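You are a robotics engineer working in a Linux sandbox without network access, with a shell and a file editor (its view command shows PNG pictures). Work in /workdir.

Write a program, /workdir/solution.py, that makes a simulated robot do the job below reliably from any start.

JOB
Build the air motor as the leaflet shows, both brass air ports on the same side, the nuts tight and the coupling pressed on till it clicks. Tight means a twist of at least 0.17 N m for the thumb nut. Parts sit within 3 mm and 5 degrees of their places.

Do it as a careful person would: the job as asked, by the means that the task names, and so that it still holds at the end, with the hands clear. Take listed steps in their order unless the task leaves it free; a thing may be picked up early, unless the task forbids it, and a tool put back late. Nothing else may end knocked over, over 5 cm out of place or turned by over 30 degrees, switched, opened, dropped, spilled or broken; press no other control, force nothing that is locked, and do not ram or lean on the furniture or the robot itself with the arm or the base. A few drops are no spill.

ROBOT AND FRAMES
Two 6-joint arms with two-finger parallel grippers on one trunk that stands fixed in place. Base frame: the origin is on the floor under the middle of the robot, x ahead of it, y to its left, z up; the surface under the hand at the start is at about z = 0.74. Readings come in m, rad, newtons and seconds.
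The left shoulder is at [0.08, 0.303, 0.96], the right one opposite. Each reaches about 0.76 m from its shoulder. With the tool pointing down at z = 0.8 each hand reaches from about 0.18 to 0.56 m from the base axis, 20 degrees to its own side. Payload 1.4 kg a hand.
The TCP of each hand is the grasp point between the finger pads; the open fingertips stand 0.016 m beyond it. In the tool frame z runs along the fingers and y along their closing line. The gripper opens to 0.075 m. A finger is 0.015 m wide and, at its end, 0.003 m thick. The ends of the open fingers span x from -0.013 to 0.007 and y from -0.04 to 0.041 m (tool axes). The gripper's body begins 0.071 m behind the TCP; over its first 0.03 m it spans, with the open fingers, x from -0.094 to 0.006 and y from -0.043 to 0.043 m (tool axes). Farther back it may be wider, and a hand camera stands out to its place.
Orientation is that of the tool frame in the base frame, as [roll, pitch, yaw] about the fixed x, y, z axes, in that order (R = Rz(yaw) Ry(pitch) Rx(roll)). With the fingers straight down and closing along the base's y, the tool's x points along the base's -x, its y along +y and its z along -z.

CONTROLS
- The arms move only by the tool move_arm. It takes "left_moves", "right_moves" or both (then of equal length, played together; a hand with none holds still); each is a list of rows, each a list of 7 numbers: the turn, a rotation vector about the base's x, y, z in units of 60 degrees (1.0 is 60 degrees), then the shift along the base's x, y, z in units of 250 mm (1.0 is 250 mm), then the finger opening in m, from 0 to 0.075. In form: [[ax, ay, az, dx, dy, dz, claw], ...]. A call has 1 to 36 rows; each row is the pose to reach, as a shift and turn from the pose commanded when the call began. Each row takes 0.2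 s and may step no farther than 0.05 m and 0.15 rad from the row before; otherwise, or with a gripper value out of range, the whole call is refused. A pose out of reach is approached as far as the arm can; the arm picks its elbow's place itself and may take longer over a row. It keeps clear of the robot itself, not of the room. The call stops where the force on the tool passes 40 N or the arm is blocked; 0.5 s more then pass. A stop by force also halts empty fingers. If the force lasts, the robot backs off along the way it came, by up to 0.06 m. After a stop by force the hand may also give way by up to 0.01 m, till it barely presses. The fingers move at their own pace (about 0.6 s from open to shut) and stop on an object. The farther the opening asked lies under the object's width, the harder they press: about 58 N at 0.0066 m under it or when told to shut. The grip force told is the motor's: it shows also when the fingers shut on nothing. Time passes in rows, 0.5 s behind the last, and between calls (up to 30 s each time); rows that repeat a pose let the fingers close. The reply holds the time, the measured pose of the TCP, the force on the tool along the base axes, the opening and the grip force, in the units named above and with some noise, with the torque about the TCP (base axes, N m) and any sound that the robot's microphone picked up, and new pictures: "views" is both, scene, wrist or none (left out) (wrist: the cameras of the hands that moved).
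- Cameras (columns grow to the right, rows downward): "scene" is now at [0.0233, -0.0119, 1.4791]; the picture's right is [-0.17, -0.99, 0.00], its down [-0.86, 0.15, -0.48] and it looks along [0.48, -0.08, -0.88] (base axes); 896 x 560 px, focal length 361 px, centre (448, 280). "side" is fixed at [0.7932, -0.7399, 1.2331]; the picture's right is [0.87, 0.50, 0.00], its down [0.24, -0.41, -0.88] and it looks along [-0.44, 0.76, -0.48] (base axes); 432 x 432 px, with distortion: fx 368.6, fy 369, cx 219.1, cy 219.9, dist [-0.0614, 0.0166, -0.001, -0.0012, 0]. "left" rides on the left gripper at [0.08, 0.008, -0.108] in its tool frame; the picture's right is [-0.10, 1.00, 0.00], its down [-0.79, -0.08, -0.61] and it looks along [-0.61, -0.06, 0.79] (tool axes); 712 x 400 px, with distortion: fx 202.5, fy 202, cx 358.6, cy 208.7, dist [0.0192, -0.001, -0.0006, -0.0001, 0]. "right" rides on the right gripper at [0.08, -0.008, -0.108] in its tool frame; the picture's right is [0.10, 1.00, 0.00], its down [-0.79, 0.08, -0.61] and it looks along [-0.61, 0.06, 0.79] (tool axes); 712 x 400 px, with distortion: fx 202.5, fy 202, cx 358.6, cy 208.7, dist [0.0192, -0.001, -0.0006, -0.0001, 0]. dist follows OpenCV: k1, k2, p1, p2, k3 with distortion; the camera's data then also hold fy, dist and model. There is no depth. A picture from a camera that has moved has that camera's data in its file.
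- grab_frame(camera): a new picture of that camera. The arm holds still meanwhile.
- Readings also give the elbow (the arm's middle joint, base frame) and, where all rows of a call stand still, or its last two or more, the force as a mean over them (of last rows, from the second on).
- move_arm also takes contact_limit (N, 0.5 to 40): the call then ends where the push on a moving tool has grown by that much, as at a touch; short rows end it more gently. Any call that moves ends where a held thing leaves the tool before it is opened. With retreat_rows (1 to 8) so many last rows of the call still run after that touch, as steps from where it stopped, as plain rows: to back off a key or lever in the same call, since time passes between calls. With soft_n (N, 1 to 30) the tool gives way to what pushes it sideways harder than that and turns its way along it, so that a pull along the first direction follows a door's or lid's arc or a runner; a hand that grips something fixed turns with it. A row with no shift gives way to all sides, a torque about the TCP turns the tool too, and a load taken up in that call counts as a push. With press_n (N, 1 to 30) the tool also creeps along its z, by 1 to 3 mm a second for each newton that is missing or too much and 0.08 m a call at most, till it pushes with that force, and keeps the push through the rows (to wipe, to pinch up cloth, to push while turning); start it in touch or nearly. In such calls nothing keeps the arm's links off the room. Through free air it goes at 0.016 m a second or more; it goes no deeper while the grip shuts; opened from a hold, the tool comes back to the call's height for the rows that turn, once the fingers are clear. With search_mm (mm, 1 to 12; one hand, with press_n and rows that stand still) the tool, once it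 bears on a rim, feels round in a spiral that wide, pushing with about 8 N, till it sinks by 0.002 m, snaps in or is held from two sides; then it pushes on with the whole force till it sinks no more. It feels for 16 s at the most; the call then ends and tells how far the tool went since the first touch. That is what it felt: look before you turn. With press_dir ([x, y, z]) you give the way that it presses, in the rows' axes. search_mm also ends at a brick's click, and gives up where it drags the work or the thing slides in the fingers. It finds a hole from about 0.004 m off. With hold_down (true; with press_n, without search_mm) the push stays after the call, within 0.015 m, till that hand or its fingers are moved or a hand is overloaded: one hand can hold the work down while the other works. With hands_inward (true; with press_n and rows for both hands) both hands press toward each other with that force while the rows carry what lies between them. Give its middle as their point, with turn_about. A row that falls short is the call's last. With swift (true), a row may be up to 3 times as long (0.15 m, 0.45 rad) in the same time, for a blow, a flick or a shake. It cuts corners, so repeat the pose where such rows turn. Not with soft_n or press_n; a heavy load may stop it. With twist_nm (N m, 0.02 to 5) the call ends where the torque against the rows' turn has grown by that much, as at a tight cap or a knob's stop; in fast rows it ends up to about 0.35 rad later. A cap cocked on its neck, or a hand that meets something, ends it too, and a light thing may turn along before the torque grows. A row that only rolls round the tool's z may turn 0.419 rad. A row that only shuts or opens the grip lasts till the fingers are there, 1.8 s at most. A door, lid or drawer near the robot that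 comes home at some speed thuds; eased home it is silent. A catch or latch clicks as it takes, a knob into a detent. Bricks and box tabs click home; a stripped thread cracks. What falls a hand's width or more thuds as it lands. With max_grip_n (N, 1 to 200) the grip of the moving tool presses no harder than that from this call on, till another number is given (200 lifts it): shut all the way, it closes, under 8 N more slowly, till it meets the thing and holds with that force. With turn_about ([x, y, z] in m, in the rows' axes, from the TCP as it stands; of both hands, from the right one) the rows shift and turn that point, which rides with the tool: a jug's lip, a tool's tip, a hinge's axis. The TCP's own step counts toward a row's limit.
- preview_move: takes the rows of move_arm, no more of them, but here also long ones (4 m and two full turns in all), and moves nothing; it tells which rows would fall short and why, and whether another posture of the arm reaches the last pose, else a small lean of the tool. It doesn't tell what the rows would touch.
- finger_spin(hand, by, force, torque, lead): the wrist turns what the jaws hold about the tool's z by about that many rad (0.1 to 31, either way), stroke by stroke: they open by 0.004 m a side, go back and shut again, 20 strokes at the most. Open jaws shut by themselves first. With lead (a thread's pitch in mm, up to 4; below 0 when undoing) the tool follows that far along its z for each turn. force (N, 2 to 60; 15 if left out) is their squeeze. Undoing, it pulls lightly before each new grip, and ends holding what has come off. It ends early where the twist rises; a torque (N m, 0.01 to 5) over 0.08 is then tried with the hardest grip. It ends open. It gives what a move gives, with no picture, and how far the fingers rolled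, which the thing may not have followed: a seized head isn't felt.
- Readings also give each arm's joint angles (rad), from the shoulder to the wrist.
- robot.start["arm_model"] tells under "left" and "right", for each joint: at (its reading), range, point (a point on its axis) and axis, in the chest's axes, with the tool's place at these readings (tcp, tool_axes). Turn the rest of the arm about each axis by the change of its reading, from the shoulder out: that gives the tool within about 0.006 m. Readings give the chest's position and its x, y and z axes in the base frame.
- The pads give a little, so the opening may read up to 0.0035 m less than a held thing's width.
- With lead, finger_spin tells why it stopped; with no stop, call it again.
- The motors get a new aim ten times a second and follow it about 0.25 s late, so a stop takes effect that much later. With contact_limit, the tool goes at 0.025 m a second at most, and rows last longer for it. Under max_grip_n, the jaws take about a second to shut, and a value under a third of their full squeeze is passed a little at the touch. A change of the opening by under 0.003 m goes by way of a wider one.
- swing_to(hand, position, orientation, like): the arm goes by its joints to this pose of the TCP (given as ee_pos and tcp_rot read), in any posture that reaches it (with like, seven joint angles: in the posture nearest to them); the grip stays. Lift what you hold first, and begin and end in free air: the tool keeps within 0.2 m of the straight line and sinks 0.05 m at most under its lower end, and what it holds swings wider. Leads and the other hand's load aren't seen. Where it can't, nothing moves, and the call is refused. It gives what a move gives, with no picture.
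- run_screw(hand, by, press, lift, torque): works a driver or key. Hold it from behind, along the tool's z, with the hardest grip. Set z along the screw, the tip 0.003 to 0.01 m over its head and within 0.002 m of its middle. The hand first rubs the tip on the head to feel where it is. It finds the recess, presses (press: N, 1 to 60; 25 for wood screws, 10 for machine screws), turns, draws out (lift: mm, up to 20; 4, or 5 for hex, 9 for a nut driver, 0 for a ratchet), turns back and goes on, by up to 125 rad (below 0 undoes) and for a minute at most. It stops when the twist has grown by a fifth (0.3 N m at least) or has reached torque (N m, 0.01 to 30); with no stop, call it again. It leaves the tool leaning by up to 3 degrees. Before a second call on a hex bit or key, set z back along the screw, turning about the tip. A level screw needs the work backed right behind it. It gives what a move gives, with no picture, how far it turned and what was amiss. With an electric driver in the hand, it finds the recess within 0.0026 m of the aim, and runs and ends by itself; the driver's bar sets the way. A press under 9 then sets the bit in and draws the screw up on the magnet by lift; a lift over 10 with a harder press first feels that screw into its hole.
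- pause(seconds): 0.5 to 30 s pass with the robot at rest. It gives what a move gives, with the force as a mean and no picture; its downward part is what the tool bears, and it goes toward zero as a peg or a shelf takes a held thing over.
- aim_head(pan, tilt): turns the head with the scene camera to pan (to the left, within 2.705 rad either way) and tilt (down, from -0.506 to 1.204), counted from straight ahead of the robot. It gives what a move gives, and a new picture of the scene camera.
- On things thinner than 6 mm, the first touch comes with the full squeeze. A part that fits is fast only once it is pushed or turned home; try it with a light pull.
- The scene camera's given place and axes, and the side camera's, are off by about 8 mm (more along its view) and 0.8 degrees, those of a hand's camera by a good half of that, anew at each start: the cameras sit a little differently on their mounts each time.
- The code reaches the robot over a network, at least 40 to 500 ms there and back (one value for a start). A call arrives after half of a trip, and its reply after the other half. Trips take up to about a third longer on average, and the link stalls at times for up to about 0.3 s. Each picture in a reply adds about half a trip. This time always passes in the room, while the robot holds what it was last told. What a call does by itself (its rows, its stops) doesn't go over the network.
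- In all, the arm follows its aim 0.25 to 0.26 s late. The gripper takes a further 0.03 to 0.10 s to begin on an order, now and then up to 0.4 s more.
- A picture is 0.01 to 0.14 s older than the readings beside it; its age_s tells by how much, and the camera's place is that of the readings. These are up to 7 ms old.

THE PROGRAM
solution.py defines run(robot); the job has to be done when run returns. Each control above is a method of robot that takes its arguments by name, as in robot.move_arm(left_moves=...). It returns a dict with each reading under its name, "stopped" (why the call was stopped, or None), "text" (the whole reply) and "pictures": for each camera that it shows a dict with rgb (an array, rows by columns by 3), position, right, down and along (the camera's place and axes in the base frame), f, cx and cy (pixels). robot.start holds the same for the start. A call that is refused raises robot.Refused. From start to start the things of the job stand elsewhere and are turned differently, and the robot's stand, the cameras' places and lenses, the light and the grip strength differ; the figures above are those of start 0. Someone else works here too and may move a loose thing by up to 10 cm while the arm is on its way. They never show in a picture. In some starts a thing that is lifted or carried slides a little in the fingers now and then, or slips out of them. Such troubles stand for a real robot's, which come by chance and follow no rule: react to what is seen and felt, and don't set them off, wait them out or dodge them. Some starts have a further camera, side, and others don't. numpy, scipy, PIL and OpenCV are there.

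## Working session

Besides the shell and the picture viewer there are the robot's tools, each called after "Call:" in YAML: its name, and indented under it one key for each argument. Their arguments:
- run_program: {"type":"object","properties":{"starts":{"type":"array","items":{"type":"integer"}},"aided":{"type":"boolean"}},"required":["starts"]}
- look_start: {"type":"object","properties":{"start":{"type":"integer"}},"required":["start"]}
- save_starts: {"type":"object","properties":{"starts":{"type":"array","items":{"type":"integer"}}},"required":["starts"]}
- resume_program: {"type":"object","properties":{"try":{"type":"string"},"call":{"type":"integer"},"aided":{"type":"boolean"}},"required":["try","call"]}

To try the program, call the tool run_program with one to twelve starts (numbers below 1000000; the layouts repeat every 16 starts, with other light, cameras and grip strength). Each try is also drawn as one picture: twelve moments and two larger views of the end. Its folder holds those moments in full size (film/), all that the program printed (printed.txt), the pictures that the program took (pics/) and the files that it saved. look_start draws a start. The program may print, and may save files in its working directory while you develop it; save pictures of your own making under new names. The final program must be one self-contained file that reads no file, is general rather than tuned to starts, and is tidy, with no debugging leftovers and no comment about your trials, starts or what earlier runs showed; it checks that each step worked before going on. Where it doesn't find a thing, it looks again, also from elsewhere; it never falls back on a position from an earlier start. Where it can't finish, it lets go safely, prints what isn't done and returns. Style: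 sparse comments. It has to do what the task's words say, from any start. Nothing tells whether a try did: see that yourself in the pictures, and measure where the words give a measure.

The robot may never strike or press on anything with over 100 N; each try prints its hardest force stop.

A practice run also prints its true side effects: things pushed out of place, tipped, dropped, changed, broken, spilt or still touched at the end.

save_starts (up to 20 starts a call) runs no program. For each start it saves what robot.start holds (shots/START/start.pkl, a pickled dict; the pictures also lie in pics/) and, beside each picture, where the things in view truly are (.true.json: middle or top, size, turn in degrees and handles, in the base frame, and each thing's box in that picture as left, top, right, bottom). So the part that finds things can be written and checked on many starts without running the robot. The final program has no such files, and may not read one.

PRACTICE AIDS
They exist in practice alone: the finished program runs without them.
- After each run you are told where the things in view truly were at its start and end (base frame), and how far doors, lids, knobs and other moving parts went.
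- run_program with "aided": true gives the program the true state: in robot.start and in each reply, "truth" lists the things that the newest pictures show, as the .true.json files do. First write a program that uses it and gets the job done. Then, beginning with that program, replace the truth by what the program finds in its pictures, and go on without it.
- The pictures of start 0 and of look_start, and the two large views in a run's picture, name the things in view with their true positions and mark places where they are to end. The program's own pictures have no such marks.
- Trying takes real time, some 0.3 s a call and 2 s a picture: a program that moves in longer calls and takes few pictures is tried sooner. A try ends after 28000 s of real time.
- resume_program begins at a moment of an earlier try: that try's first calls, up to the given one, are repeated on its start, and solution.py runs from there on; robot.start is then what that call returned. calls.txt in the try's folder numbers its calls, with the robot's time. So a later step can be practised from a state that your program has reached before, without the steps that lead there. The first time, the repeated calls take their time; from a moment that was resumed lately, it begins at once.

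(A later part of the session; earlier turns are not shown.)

```bash
cd /workdir && awk '$1>=835 && $1<=1040' runs/049_start83/dev.log | cut -c1-210 | head -150
```

```text
 835 1580.2   tight -137.0 0.18 holder -0.1 lag -1.98
 836 1581.7   tight -139.4 0.20 holder -0.15 lag -2.04
 837 1583.3   tight -141.4 0.21 holder -0.22 lag -2.55
 841 1586.4   look l 0.6s nut* 0.98/0.23/0 MISS nut plate rotor cylinder base | dnut [0.5, -0.1, 0.1, -0.0, -0.0, -0.0] Enu[-1.6, -3.6, 0.1] z70-96 Enu[-1.0, -4.4, 0.4] z70-96
 843 1588.5   look l 0.4s nut* 0.98/0.23/0 MISS nut plate rotor cylinder base | dnut [0.0, 0.0, -0.0, 0.0, -0.0, 0.0] Enu[-1.6, -3.6, 0.1] z70-96 Enu[-1.0, -4.4, 0.4] z70-96
 845 1591.2   closed nut 0.0225
 846 1592.2   <move_arm> ['stopped in row 3 (left hand): the torque grew by the amount asked; the commanded pose is now the measured one']
 846 1592.2   stroke 4 height 0.1 read-cmd [0.0, 0.0, 0.0] F [1.6, -0.7, 0.5] Tq [-0.18, -0.02, -0.09] gap 0.0225
 850 1595.3   look l 0.5s nut* 0.98/0.25/0 MISS nut plate rotor cylinder base | dnut [0.0, 0.4, -0.0, 0.0, -0.0, 0.4] Enu[-0.9, -4.5, 0.1] z70-96 Enu[-0.9, -4.4, 0.4] z70-96
 852 1597.3   look l 0.4s nut* 0.98/0.25/0 MISS nut plate rotor cylinder base | dnut [0.0, 0.0, -0.0, 0.0, -0.0, 0.0] Enu[-0.9, -4.5, 0.1] z70-96 Enu[-0.9, -4.4, 0.4] z70-96
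 854 1600.0   closed nut 0.0229
 855 1601.6   tight -137.5 0.16 holder -0.08 lag -1.51
 856 1603.2   tight -140.3 0.17 holder -0.12 lag -1.70
 857 1604.8   tight -142.5 0.22 holder -0.17 lag -2.32
 861 1607.9   look l 1.0s nut* 0.98/0.31/0 MISS nut plate rotor cylinder base | dnut [-0.1, 0.4, -0.1, 0.0, -0.0, 0.4] Enu[-1.3, -4.6, 0.1] z70-96 Enu[0.3, -5.5, 0.4] z70-96
 863 1610.0   look l 0.6s nut* 0.98/0.31/0 MISS nut plate rotor cylinder base | dnut [0.0, -0.0, 0.0, -0.0, 0.0, 0.0] Enu[-1.3, -4.6, 0.1] z70-96 Enu[0.3, -5.5, 0.4] z70-96
 865 1612.9   closed nut 0.0227
 866 1613.9   <move_arm> ['stopped in row 3 (left hand): the torque grew by the amount asked; the commanded pose is now the measured one']
 866 1613.9   stroke 3 height 0.1 read-cmd [0.0, 0.0, 0.0] F [-6.9, 6.2, -0.7] Tq [-0.35, -0.42, -0.11] gap 0.0225
 870 1617.0   look l 0.3s  MISS nut nut plate rotor cylinder base | dnut [0.0, 0.0, 0.0, 0.0, 0.0, 0.0] Enu[-1.3, -4.6, 0.1] z70-96 Enu[0.3, -5.5, 0.4] z70-96
 872 1618.7   look l 0.2s  MISS nut nut plate rotor cylinder base | dnut [0.0, 0.0, 0.0, 0.0, 0.0, 0.0] Enu[-1.3, -4.6, 0.1] z70-96 Enu[0.3, -5.5, 0.4] z70-96
 872 1618.7 TROUBLE Trouble('the nut is not to be seen') 
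 872 1618.7 CHECKPOINT 872 trouble
 882 1637.3   look h 1.0s plat* 0.89/0.55/1 nut 0.93/0.84/0 nut 0.87/0.85/1 coup* 0.88/0.48/0 cyli 0.86/0.19/0  | dcou [0.1, 0.0, -0.0, -0.0, -0.0, 0.0] Eco[-1.7, -4.2, 0.0] z0-32 Epl[-2.1, -4.8, 0.2] z56-70 y0
 884 1643.0   look r 1.0s nut 0.87/0.93/0 nut 0.91/0.84/0 plat* 0.86/0.53/1 coup 0.76/0.44/0 base* 0.72/-0.01/0  | dpla [0.7, -0.4, 0.4, -0.1, -0.1, -0.2] Epl[-2.0, -4.8, 0.2] z56-70 y0 Eba[-2.6, -5.0, 0.0] z0-
 884 1643.0 HOLD [337.7, -33.1, 795.5] yaw -107.0 lean 120.0
 886 1647.1   look r 1.0s nut* 0.88/0.85/1 plat* 0.83/0.65/0 coup 0.81/0.56/1 nut* 0.81/0.61/0 cyli* 0.88/0.54/1 bear 0.87/0.32/1 MISS base rotor | dbas [0.7, -1.0, 0.4, 0.0, -0.0, 0.0] Eba[-2.5, -4.9, 0.0] z0-
 888 1649.8   look r 1.0s nut* 0.88/0.86/0 plat* 0.84/0.65/0 coup 0.83/0.56/0 nut* 0.82/0.61/0 cyli* 0.88/0.54/0 bear 0.87/0.33/0 MISS base rotor | dbas [0.0, 0.0, -0.0, 0.0, 0.0, 0.0] Eba[-2.5, -4.9, 0.0] z0-8
 891 1654.1   look r 0.9s cyli* 0.87/0.92/1 plat* 0.93/0.72/0 coup 0.94/0.49/1 nut* 0.83/0.80/0 base* 0.59/0.00/1 bear 0.87/0.18/0 nut* 0.61/0.42/0 MISS rotor | dbas [-0.2, -0.0, -0.3, 0.1, 0.1, 0.0] Eba[-2.4, 
 895 1658.7   look r 1.1s cyli* 0.84/0.92/4 plat* 0.93/0.63/0 coup 0.91/0.46/0 base* 0.59/0.00/1 nut* 0.87/0.79/1 bear 0.91/0.09/0 nut* 0.56/0.30/0 MISS rotor | dbas [0.3, 0.8, -0.1, 0.0, 0.0, 0.1] Eba[-2.5, -4
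 895 1658.7   at grip [-0.6, 0.2, -0.1]
 896 1661.8   closed base 0.0537
 898 1662.8   look r 1.0s cyli* 0.82/0.93/0 coup 0.92/0.51/0 plat* 0.83/0.49/0 nut* 0.89/0.78/1 bear 0.90/0.11/0 nut* 0.65/0.30/0 MISS rotor | dnut [-0.1, -0.3, -0.1, 0.0, 0.0, -0.2] Enu[-1.6, -4.9, 0.1] z70-96
 900 1668.2   look l 0.6s nut* 0.89/0.87/0 plat* 0.97/0.44/1 MISS nut rotor cylinder base | dnut [0.5, 0.3, -0.3, 0.0, -0.1, 0.1] Enu[-1.6, -4.8, 0.1] z70-96 Enu[-1.8, -5.4, 0.4] z70-96
 903 1671.7   look l 0.6s nut* 0.94/0.65/0 MISS nut plate rotor cylinder base | dnut [0.0, 0.2, -0.2, 0.0, -0.0, -0.0] Enu[-1.7, -4.8, 0.1] z70-96 Enu[-1.9, -5.4, 0.4] z70-96
 905 1673.8   look l 0.5s nut* 0.93/0.65/0 MISS nut plate rotor cylinder base | dnut [-0.0, -0.0, -0.0, -0.0, -0.0, -0.0] Enu[-1.7, -4.8, 0.1] z70-96 Enu[-1.9, -5.4, 0.4] z70-96
 909 1677.8   look l 0.7s nut* 0.98/0.33/0 MISS nut plate rotor cylinder base | dnut [-0.0, -0.1, 0.2, -0.0, 0.0, 0.0] Enu[-1.7, -4.8, 0.1] z70-96 Enu[-1.9, -5.4, 0.4] z70-96
 911 1679.8   look l 0.4s nut* 0.98/0.33/0 MISS nut plate rotor cylinder base | dnut [0.0, -0.0, 0.0, -0.0, 0.0, 0.0] Enu[-1.7, -4.8, 0.1] z70-96 Enu[-1.9, -5.4, 0.4] z70-96
 911 1679.8   at grip [0.2, -0.2, 0.3]
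 913 1681.6   look l 0.4s nut* 0.98/0.33/0 MISS nut plate rotor cylinder base | dnut [0.1, 0.0, -0.0, 0.0, -0.0, 0.0] Enu[-1.6, -4.8, 0.1] z70-96 Enu[-1.8, -5.4, 0.4] z70-96
 915 1683.5   look l 0.4s nut* 0.98/0.33/0 MISS nut plate rotor cylinder base | dnut [0.0, -0.0, -0.0, 0.0, -0.0, -0.0] Enu[-1.6, -4.8, 0.1] z70-96 Enu[-1.8, -5.3, 0.4] z70-96
 917 1686.3   closed nut 0.0223
 918 1687.3   <move_arm> ['stopped in row 3 (left hand): the torque grew by the amount asked; the commanded pose is now the measured one']
 918 1687.3   stroke 5 height 0.1 read-cmd [0.0, 0.0, 0.0] F [1.5, -1.4, 0.4] Tq [-0.09, 0.05, -0.12] gap 0.0222
 922 1690.4   look l 0.5s nut* 0.98/0.16/0 MISS nut plate rotor cylinder base | dnut [0.1, -0.3, 0.1, -0.0, 0.0, -0.2] Enu[-1.4, -4.7, 0.1] z70-96 Enu[-1.9, -5.2, 0.4] z70-96
 924 1692.3   look l 0.6s nut* 0.98/0.17/0 MISS nut plate rotor cylinder base | dnut [0.0, -0.0, 0.0, -0.0, 0.0, -0.0] Enu[-1.4, -4.7, 0.1] z70-96 Enu[-1.9, -5.2, 0.4] z70-96
 926 1695.2   closed nut 0.0229
 927 1696.8   tight -138.2 0.17 holder -0.07 lag -1.87
 928 1698.3   tight -140.5 0.19 holder -0.08 lag -2.21
 929 1699.9   tight -142.6 0.19 holder -0.16 lag -2.38
 933 1703.0   look l 0.4s nut* 0.98/0.19/0 MISS nut plate rotor cylinder base | dnut [0.2, 0.2, -0.0, 0.0, -0.0, 0.2] Enu[-1.5, -4.5, 0.1] z70-96 Enu[-1.8, -5.0, 0.4] z70-96
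 935 1704.8   look l 0.5s nut* 0.98/0.19/0 MISS nut plate rotor cylinder base | dnut [-0.0, -0.0, -0.0, -0.0, 0.0, -0.0] Enu[-1.5, -4.5, 0.1] z70-96 Enu[-1.8, -5.0, 0.4] z70-96
 937 1707.6   closed nut 0.0226
 938 1708.9   <move_arm> ['stopped in row 3 (left hand): the torque grew by the amount asked; the commanded pose is now the measured one']
 938 1708.9   stroke 12 height 0.1 read-cmd [0.0, 0.0, 0.0] F [3.3, -1.1, 1.2] Tq [-0.05, -0.05, -0.19] gap 0.0222
 942 1712.4   look l 0.3s  MISS nut nut plate rotor cylinder base | dnut [0.0, 0.0, 0.0, 0.0, 0.0, 0.0] Enu[-1.5, -4.5, 0.1] z70-96 Enu[-1.8, -5.0, 0.4] z70-96
 944 1714.2   look l 0.3s  MISS nut nut plate rotor cylinder base | dnut [0.0, 0.0, 0.0, 0.0, 0.0, 0.0] Enu[-1.5, -4.5, 0.1] z70-96 Enu[-1.8, -5.0, 0.4] z70-96
 944 1714.2 TROUBLE Trouble('the nut is not to be seen') 
 944 1714.2 CHECKPOINT 944 trouble
 954 1733.0   look h 0.7s plat* 0.88/0.54/0 nut 0.90/0.85/0 nut 0.87/0.86/1 coup* 0.88/0.50/0 cyli 0.83/0.19/0  | dcou [0.1, 0.0, -0.1, -0.0, -0.0, 0.0] Eco[-1.9, -4.2, 0.0] z0-32 Epl[-2.1, -5.4, 0.2] z56-70 y0
 956 1738.2   look r 0.7s nut 0.87/0.93/0 nut 0.92/0.84/1 plat* 0.86/0.53/1 coup 0.75/0.42/0 base* 0.75/-0.01/0  | dpla [0.4, -0.5, 0.3, -0.1, -0.1, -0.3] Epl[-2.1, -5.4, 0.2] z56-70 y-0 Eba[-2.7, -4.6, 0.0] z0
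 956 1738.2 HOLD [337.6, -32.7, 795.5] yaw -107.2 lean 120.1
 958 1741.7   look r 1.2s nut* 0.89/0.86/1 plat* 0.83/0.65/1 coup 0.78/0.53/1 nut* 0.77/0.61/1 cyli* 0.89/0.55/1 bear 0.88/0.33/1 MISS base rotor | dbas [0.4, -0.7, 0.6, 0.0, 0.0, -0.0] Eba[-2.6, -4.5, 0.0] z0-
 960 1744.8   look r 0.9s nut* 0.88/0.86/0 plat* 0.83/0.65/0 coup 0.83/0.53/0 cyli* 0.89/0.55/0 nut* 0.76/0.61/0 bear 0.89/0.33/0 MISS base rotor | dbas [0.0, -0.0, 0.0, 0.0, 0.0, 0.0] Eba[-2.6, -4.5, 0.0] z0-8
 963 1749.0   look r 1.1s cyli* 0.87/0.93/0 plat* 0.92/0.71/0 coup 0.90/0.52/0 nut* 0.85/0.81/0 base* 0.58/0.00/0 bear 0.89/0.17/0 nut* 0.63/0.43/0 MISS rotor | dbas [-0.3, 0.0, -0.3, 0.0, 0.1, -0.0] Eba[-2.6, 
 967 1753.9   look r 0.9s cyli* 0.85/0.92/10 plat* 0.92/0.63/1 coup 0.92/0.49/1 base* 0.59/0.01/2 nut* 0.81/0.80/1 bear 0.88/0.08/0 nut* 0.63/0.30/0 MISS rotor | dbas [0.4, 1.3, -0.2, 0.0, 0.0, 0.2] Eba[-2.6, -
 967 1753.9   at grip [-0.6, 0.1, -0.1]
 968 1756.7   closed base 0.0535
 970 1757.7   look r 0.9s cyli* 0.84/0.93/0 coup 0.91/0.46/0 plat* 0.83/0.48/0 nut* 0.80/0.79/1 bear 0.89/0.11/0 nut* 0.76/0.30/0 MISS rotor | dnut [-0.3, -0.2, -0.1, 0.0, 0.0, -0.1] Enu[-1.7, -4.8, 0.1] z70-96
 972 1763.2   look l 0.4s nut* 0.89/0.87/1 MISS nut plate rotor cylinder base | dnut [1.1, 0.4, -0.4, 0.1, -0.1, 0.1] Enu[-1.7, -4.6, 0.1] z70-96 Enu[-2.1, -5.1, 0.4] z70-96
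 974 1765.1   look l 0.4s nut* 0.88/0.87/0 MISS nut plate rotor cylinder base | dnut [-0.0, -0.1, 0.0, -0.0, 0.0, -0.0] Enu[-1.7, -4.6, 0.1] z70-96 Enu[-2.1, -5.1, 0.4] z70-96
 977 1768.5   look l 0.5s nut* 0.95/0.62/0 MISS nut plate rotor cylinder base | dnut [-0.1, -0.1, 0.1, -0.0, 0.0, 0.0] Enu[-1.7, -4.6, 0.1] z70-96 Enu[-2.1, -5.1, 0.4] z70-96
 979 1770.4   look l 0.5s nut* 0.94/0.61/0 MISS nut plate rotor cylinder base | dnut [0.0, -0.0, -0.0, -0.0, -0.0, 0.0] Enu[-1.7, -4.6, 0.1] z70-96 Enu[-2.1, -5.1, 0.4] z70-96
 983 1774.5   look l 0.4s nut* 0.98/0.33/0 MISS nut plate rotor cylinder base | dnut [-0.0, 0.1, -0.2, 0.0, -0.0, -0.0] Enu[-1.7, -4.6, 0.1] z70-96 Enu[-2.1, -5.1, 0.4] z70-96
 985 1776.3   look l 0.6s nut* 0.98/0.33/0 MISS nut plate rotor cylinder base | dnut [-0.0, -0.0, -0.0, -0.0, -0.0, -0.0] Enu[-1.7, -4.6, 0.1] z70-96 Enu[-2.1, -5.2, 0.4] z70-96
 985 1776.3   at grip [0.7, -0.2, -0.6]
 987 1778.4   look l 0.5s nut* 0.98/0.33/0 MISS nut plate rotor cylinder base | dnut [-0.0, 0.1, 0.0, -0.0, 0.0, 0.1] Enu[-1.7, -4.7, 0.1] z70-96 Enu[-2.1, -5.2, 0.4] z70-96
 989 1780.3   look l 0.4s nut* 0.98/0.33/0 MISS nut plate rotor cylinder base | dnut [-0.0, 0.0, 0.0, -0.0, 0.0, 0.1] Enu[-1.8, -4.7, 0.1] z70-96 Enu[-2.0, -5.2, 0.4] z70-96
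 991 1783.1   closed nut 0.0231
 992 1784.0   <move_arm> ['stopped in row 2 (left hand): the torque grew by the amount asked; the commanded pose is now the measured one']
 992 1784.0   stroke 3 height 0.1 read-cmd [0.0, 0.0, 0.0] F [1.6, -0.3, 0.7] Tq [0.03, 0.0, -0.28] gap 0.0231
 996 1787.1   look l 0.3s  MISS nut nut plate rotor cylinder base | dnut [0.0, 0.0, 0.0, 0.0, 0.0, 0.0] Enu[-1.8, -4.7, 0.1] z70-96 Enu[-2.0, -5.2, 0.4] z70-96
 998 1788.9   look l 0.1s  MISS nut nut plate rotor cylinder base | dnut [0.0, 0.0, 0.0, 0.0, 0.0, 0.0] Enu[-1.8, -4.7, 0.1] z70-96 Enu[-2.0, -5.2, 0.4] z70-96
 998 1788.9 TROUBLE Trouble('the nut is not to be seen') 
 998 1788.9 CHECKPOINT 998 trouble
1008 1807.0   look h 0.8s plat* 0.88/0.55/0 nut 0.90/0.84/0 nut 0.88/0.86/1 coup* 0.87/0.50/0 cyli 0.86/0.19/0  | dcou [0.1, 0.0, -0.1, -0.0, -0.0, 0.0] Eco[-2.0, -4.1, 0.0] z0-32 Epl[-2.0, -5.4, 0.2] z56-70 y0
1010 1812.4   look r 0.8s nut 0.89/0.93/0 nut 0.93/0.84/0 plat* 0.87/0.53/1 coup 0.74/0.44/0 base* 0.79/-0.01/0  | dpla [0.4, -0.0, 0.3, -0.0, -0.1, -0.3] Epl[-2.0, -5.4, 0.2] z56-70 y-0 Eba[-2.6, -4.5, 0.0] z0
1010 1812.4 HOLD [337.7, -32.7, 795.5] yaw -107.2 lean 120.1
1012 1816.2   look r 0.6s nut* 0.87/0.86/1 plat* 0.81/0.65/1 coup 0.84/0.52/0 nut* 0.80/0.61/0 cyli* 0.88/0.53/1 bear 0.90/0.34/0 MISS base rotor | dbas [0.3, -1.2, 0.5, -0.1, -0.1, -0.0] Eba[-2.6, -4.5, 0.0] z
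1014 1818.4   look r 0.7s nut* 0.88/0.86/0 plat* 0.83/0.65/1 coup 0.81/0.51/0 nut* 0.82/0.61/0 cyli* 0.90/0.53/0 bear 0.90/0.34/1 MISS base rotor | dbas [-0.1, 0.1, -0.1, 0.0, 0.0, 0.0] Eba[-2.6, -4.5, 0.0] z0-
1017 1822.4   look r 1.0s cyli* 0.85/0.92/0 plat* 0.92/0.71/0 coup 0.93/0.51/0 nut* 0.83/0.80/0 base* 0.54/-0.00/1 bear 0.87/0.17/0 nut* 0.64/0.41/0 MISS rotor | dbas [0.1, 0.4, -0.2, 0.0, 0.0, 0.1] Eba[-2.6, -
1021 1827.0   look r 0.6s cyli* 0.84/0.93/1 plat* 0.91/0.62/0 coup 0.92/0.52/0 base* 0.62/0.00/1 nut* 0.86/0.78/0 bear 0.89/0.09/0 nut* 0.63/0.28/0 MISS rotor | dbas [0.0, -0.1, -0.3, -0.0, 0.0, -0.0] Eba[-2.6,
1021 1827.0   at grip [-0.2, 0.0, 0.5]
1022 1829.4   closed base 0.054
1024 1830.4   look r 0.8s cyli* 0.83/0.92/0 plat* 0.84/0.45/0 coup 0.93/0.49/0 nut* 0.89/0.77/1 bear 0.90/0.11/0 nut* 0.61/0.28/0 MISS rotor | dnut [-0.1, -0.1, -0.1, -0.0, -0.0, -0.1] Enu[-1.7, -4.5, 0.1] z70-
1026 1835.6   look l 0.3s nut* 0.91/0.85/0 MISS nut plate rotor cylinder base | dnut [0.7, 0.3, -0.2, 0.1, -0.1, 0.1] Enu[-1.8, -4.5, 0.1] z70-96 Enu[-2.1, -5.0, 0.3] z70-96
1028 1837.4   look l 0.4s nut* 0.90/0.86/0 MISS nut plate rotor cylinder base | dnut [0.0, 0.0, -0.0, 0.0, -0.0, -0.0] Enu[-1.8, -4.5, 0.1] z70-96 Enu[-2.1, -5.0, 0.3] z70-96
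1031 1840.7   look l 0.3s nut* 0.95/0.72/0 MISS nut plate rotor cylinder base | dnut [-0.2, -0.3, 0.1, -0.1, 0.0, -0.0] Enu[-1.7, -4.5, 0.1] z70-96 Enu[-2.1, -5.0, 0.3] z70-96
1033 1842.5   look l 0.4s nut* 0.95/0.72/0 MISS nut plate rotor cylinder base | dnut [0.0, -0.0, -0.0, -0.0, 0.0, 0.0] Enu[-1.7, -4.5, 0.1] z70-96 Enu[-2.1, -5.0, 0.3] z70-96
1037 1846.4   look l 0.4s nut* 0.96/0.46/1 MISS nut plate rotor cylinder base | dnut [0.0, 0.2, -0.3, 0.0, -0.0, -0.0] Enu[-1.7, -4.5, 0.1] z70-96 Enu[-2.1, -5.0, 0.3] z70-96
1039 1848.3   look l 0.4s nut* 0.96/0.46/0 MISS nut plate rotor cylinder base | dnut [0.0, 0.1, -0.0, 0.0, -0.0, 0.0] Enu[-1.7, -4.5, 0.1] z70-96 Enu[-2.1, -5.0, 0.3] z70-96
1039 1848.3   at grip [0.7, 0.3, -1.5]
```

```bash
cd /workdir && ls runs/049_start83/v*.pkl | head -20; python3 - <<'E'
import cv2,numpy as np
ims=[cv2.imread('/workdir/runs/049_start83/o%04d.jpg'%n) for n in (861,870,942,903)]
ims=[cv2.resize(i,None,fx=0.6,fy=0.6,interpolation=cv2.INTER_AREA) for i in ims]
cv2.imwrite('w/a.png',np.vstack([np.hstack(ims[:2]),np.hstack(ims[2:])]))
E
awk '$1>=1040 && $1<=1130' runs/049_start83/dev.log | grep -v look | cut -c1-160; awk '$1>=700 && $1<=835' runs/049_start83/dev.log | grep -v look | cut -c1-160
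```

```text
runs/049_start83/v0852.pkl
runs/049_start83/v0861.pkl
runs/049_start83/v0863.pkl
runs/049_start83/v0870.pkl
runs/049_start83/v0872.pkl
runs/049_start83/v0924.pkl
runs/049_start83/v0933.pkl
runs/049_start83/v0935.pkl
runs/049_start83/v0942.pkl
runs/049_start83/v0944.pkl
runs/049_start83/v0985.pkl
runs/049_start83/v0987.pkl
runs/049_start83/v0989.pkl
runs/049_start83/v0996.pkl
runs/049_start83/v0998.pkl
1050 1859.0   at grip [0.8, -0.2, -0.2]
1056 1865.3   closed nut 0.023
1057 1866.3   <move_arm> ['stopped in row 2 (left hand): the torque grew by the amount asked; the commanded pose is now the measured one']
1057 1866.3   stroke 3 height 0.1 read-cmd [0.0, 0.0, 0.0] F [2.6, -1.7, 1.1] Tq [-0.02, 0.04, -0.32] gap 0.0230
1065 1873.8   closed nut 0.0226
1066 1875.4   tight -134.7 0.27 holder -0.12 lag -3.58
1067 1877.0   tight -135.0 0.32 holder -0.27 lag -4.21
1068 1878.5   tight -135.3 0.35 holder -0.24 lag -4.20
1069 1880.1   tight -135.6 0.37 holder -0.27 lag -4.21
1070 1881.7   tight -135.6 0.41 holder -0.23 lag -4.49
1071 1883.2   tight -135.7 0.38 holder -0.2 lag -4.38
1072 1884.8   tight -135.8 0.35 holder -0.19 lag -4.38
1073 1886.4   tight -136.3 0.29 holder -0.21 lag -3.98
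1074 1888.0   tight -136.4 0.34 holder -0.24 lag -4.38
1075 1889.5   tight -136.5 0.32 holder -0.2 lag -4.44
1076 1891.1   tight -136.6 0.34 holder -0.26 lag -4.38
1077 1892.7   tight -136.7 0.34 holder -0.25 lag -4.38
1078 1894.2   tight -136.9 0.39 holder -0.21 lag -4.32
1079 1895.8   tight -137.0 0.38 holder -0.26 lag -4.38
1080 1897.3   tight -137.2 0.38 holder -0.24 lag -4.32
1081 1898.9   tight -137.2 0.37 holder -0.22 lag -4.50
1082 1900.5   tight -137.3 0.37 holder -0.21 lag -4.38
1083 1902.0   tight -138.0 0.36 holder -0.13 lag -3.81
1084 1903.6   tight -138.1 0.38 holder -0.27 lag -4.38
1085 1905.1   tight -138.4 0.36 holder -0.23 lag -4.21
1086 1906.7   tight -138.5 0.38 holder -0.23 lag -4.38
1087 1908.3   tight -138.5 0.39 holder -0.25 lag -4.49
1088 1909.8   tight -138.7 0.38 holder -0.19 lag -4.26
1089 1911.4   tight -138.8 0.38 holder -0.26 lag -4.44
1090 1913.0   tight -138.8 0.35 holder -0.26 lag -4.50
1091 1914.6   tight -138.9 0.33 holder -0.25 lag -4.38
1092 1916.1   tight -139.0 0.36 holder -0.26 lag -4.38
1093 1917.7   tight -139.0 0.35 holder -0.27 lag -4.49
1094 1919.2   tight -139.2 0.35 holder -0.25 lag -4.32
1095 1920.8   tight -139.2 0.34 holder -0.24 lag -4.49
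1103 1928.8   closed nut 0.0227
1104 1929.8   <move_arm> ['stopped in row 2 (left hand): the torque grew by the amount asked; the commanded pose is now the measured one']
1104 1929.8   stroke 2 height 0.1 read-cmd [0.0, 0.0, 0.0] F [1.2, -1.1, 0.7] Tq [-0.09, -0.14, -0.16] gap 0.0227
1112 1937.6   closed nut 0.0229
1113 1939.2   tight -136.2 0.39 holder -0.27 lag -3.05
1114 1940.8   tight -136.5 0.49 holder -0.33 lag -4.21
1115 1942.3   tight -136.7 0.54 holder -0.31 lag -4.27
1120 1946.3 INSPECT nut True [-0.0, -0.0, 0.4] yaw -0.0 lean 0.1
1129 1963.5 CHECKPOINT 1129 after tightening nut 2
1129 1963.5 STEP the coupling
1129 1963.5 RELAY
1129 1963.5 PICK coupling left 6.06 [747.7, 292.9, 769.5] yaw -180.0 lean 127.5 [451.1, 202.4, 769.4] yaw 165.0 lean 127.5
 703 1405.7   closed nut 0.0225
 704 1406.7   <move_arm> ['stopped in row 3 (right hand): the torque grew by the amount asked; the commanded pose is now the measured one']
 704 1406.7   stroke 5 height -0.2 read-cmd [0.0, 0.0, 0.0] F [-5.2, -3.5, -0.1] Tq [-0.14, 0.08, -0.09] gap 0.0225
 710 1413.5   closed nut 0.0221
 711 1415.1   tight 174.6 0.15 holder -0.07 lag -2.45
 712 1416.6   tight 172.4 0.20 holder -0.14 lag -2.33
 713 1418.2   tight 170.6 0.18 holder -0.05 lag -2.73
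 719 1425.1   closed nut 0.0227
 720 1427.3   <move_arm> ['stopped in row 5 (right hand): the torque grew by the amount asked; the commanded pose is now the measured one']
 720 1427.3   stroke 28 height -0.4 read-cmd [0.0, 0.0, 0.0] F [-2.3, -1.1, 0.5] Tq [-0.06, 0.12, -0.06] gap 0.0222
 726 1434.8   closed nut 0.0221
 727 1436.3   tight 174.2 0.49 holder -0.38 lag -3.18
 728 1438.0   tight 173.9 0.59 holder -0.41 lag -4.21
 729 1439.6   tight 173.7 0.58 holder -0.48 lag -4.22
 732 1442.0 INSPECT nut True [-0.1, -0.0, 0.5] yaw 0.0 lean 0.5
 741 1459.9 CHECKPOINT 741 after tightening nut 1
 741 1459.9 STEP tightening nut 2
 741 1459.9 HOLD [339.4, -35.4, 795.5] yaw -107.3 lean 120.0
 752 1475.9   at grip [0.5, 0.2, -0.1]
 753 1478.6   closed base 0.0536
 768 1494.8   at grip [0.1, -0.3, -0.2]
 774 1500.7   closed nut 0.0227
 775 1503.7   stroke 57 height 0.5 read-cmd [3.9, -5.3, 11.6] F [0.7, -0.9, 4.3] Tq [0.06, -0.09, 0.02] gap 0.0227
 783 1512.5   closed nut 0.0225
 784 1516.5   stroke 57 height 0.4 read-cmd [1.5, -5.3, 9.5] F [-2.6, 2.2, 2.8] Tq [-0.19, -0.01, 0.08] gap 0.0226
 792 1525.5   closed nut 0.0226
 793 1529.5   stroke 56 height 0.2 read-cmd [2.1, -5.0, 9.7] F [-1.5, 0.7, 3.2] Tq [0.21, 0.03, 0.18] gap 0.0226
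 801 1538.8   closed nut 0.0229
 802 1541.2   <move_arm> ['stopped in row 6 (left hand): the torque grew by the amount asked; the commanded pose is now the measured one']
 802 1541.2   stroke 38 height 0.1 read-cmd [0.0, 0.0, 0.0] F [5.9, -4.8, 0.6] Tq [-0.08, -0.03, -0.07] gap 0.0229
 810 1549.8   closed nut 0.0226
 811 1551.5   tight -136.9 0.24 holder -0.08 lag -2.03
 812 1553.1   tight -138.6 0.38 holder -0.18 lag -2.77
 813 1554.7   tight -139.9 0.39 holder -0.2 lag -3.24
 814 1556.2   tight -141.5 0.27 holder -0.15 lag -2.90
 815 1557.8   tight -144.0 0.17 holder -0.16 lag -1.98
 816 1559.4   tight -146.5 0.15 holder -0.16 lag -1.98
 817 1560.9   tight -148.5 0.19 holder -0.19 lag -2.44
 825 1569.0   closed nut 0.0227
 826 1570.5   <move_arm> ['stopped in row 3 (left hand): the torque grew by the amount asked; the commanded pose is now the measured one']
 826 1570.5   stroke 16 height 0.1 read-cmd [0.0, 0.0, 0.0] F [4.0, -2.2, 0.4] Tq [-0.36, -0.22, -0.1] gap 0.0227
 834 1578.6   closed nut 0.0225
 835 1580.2   tight -137.0 0.18 holder -0.1 lag -1.98
```

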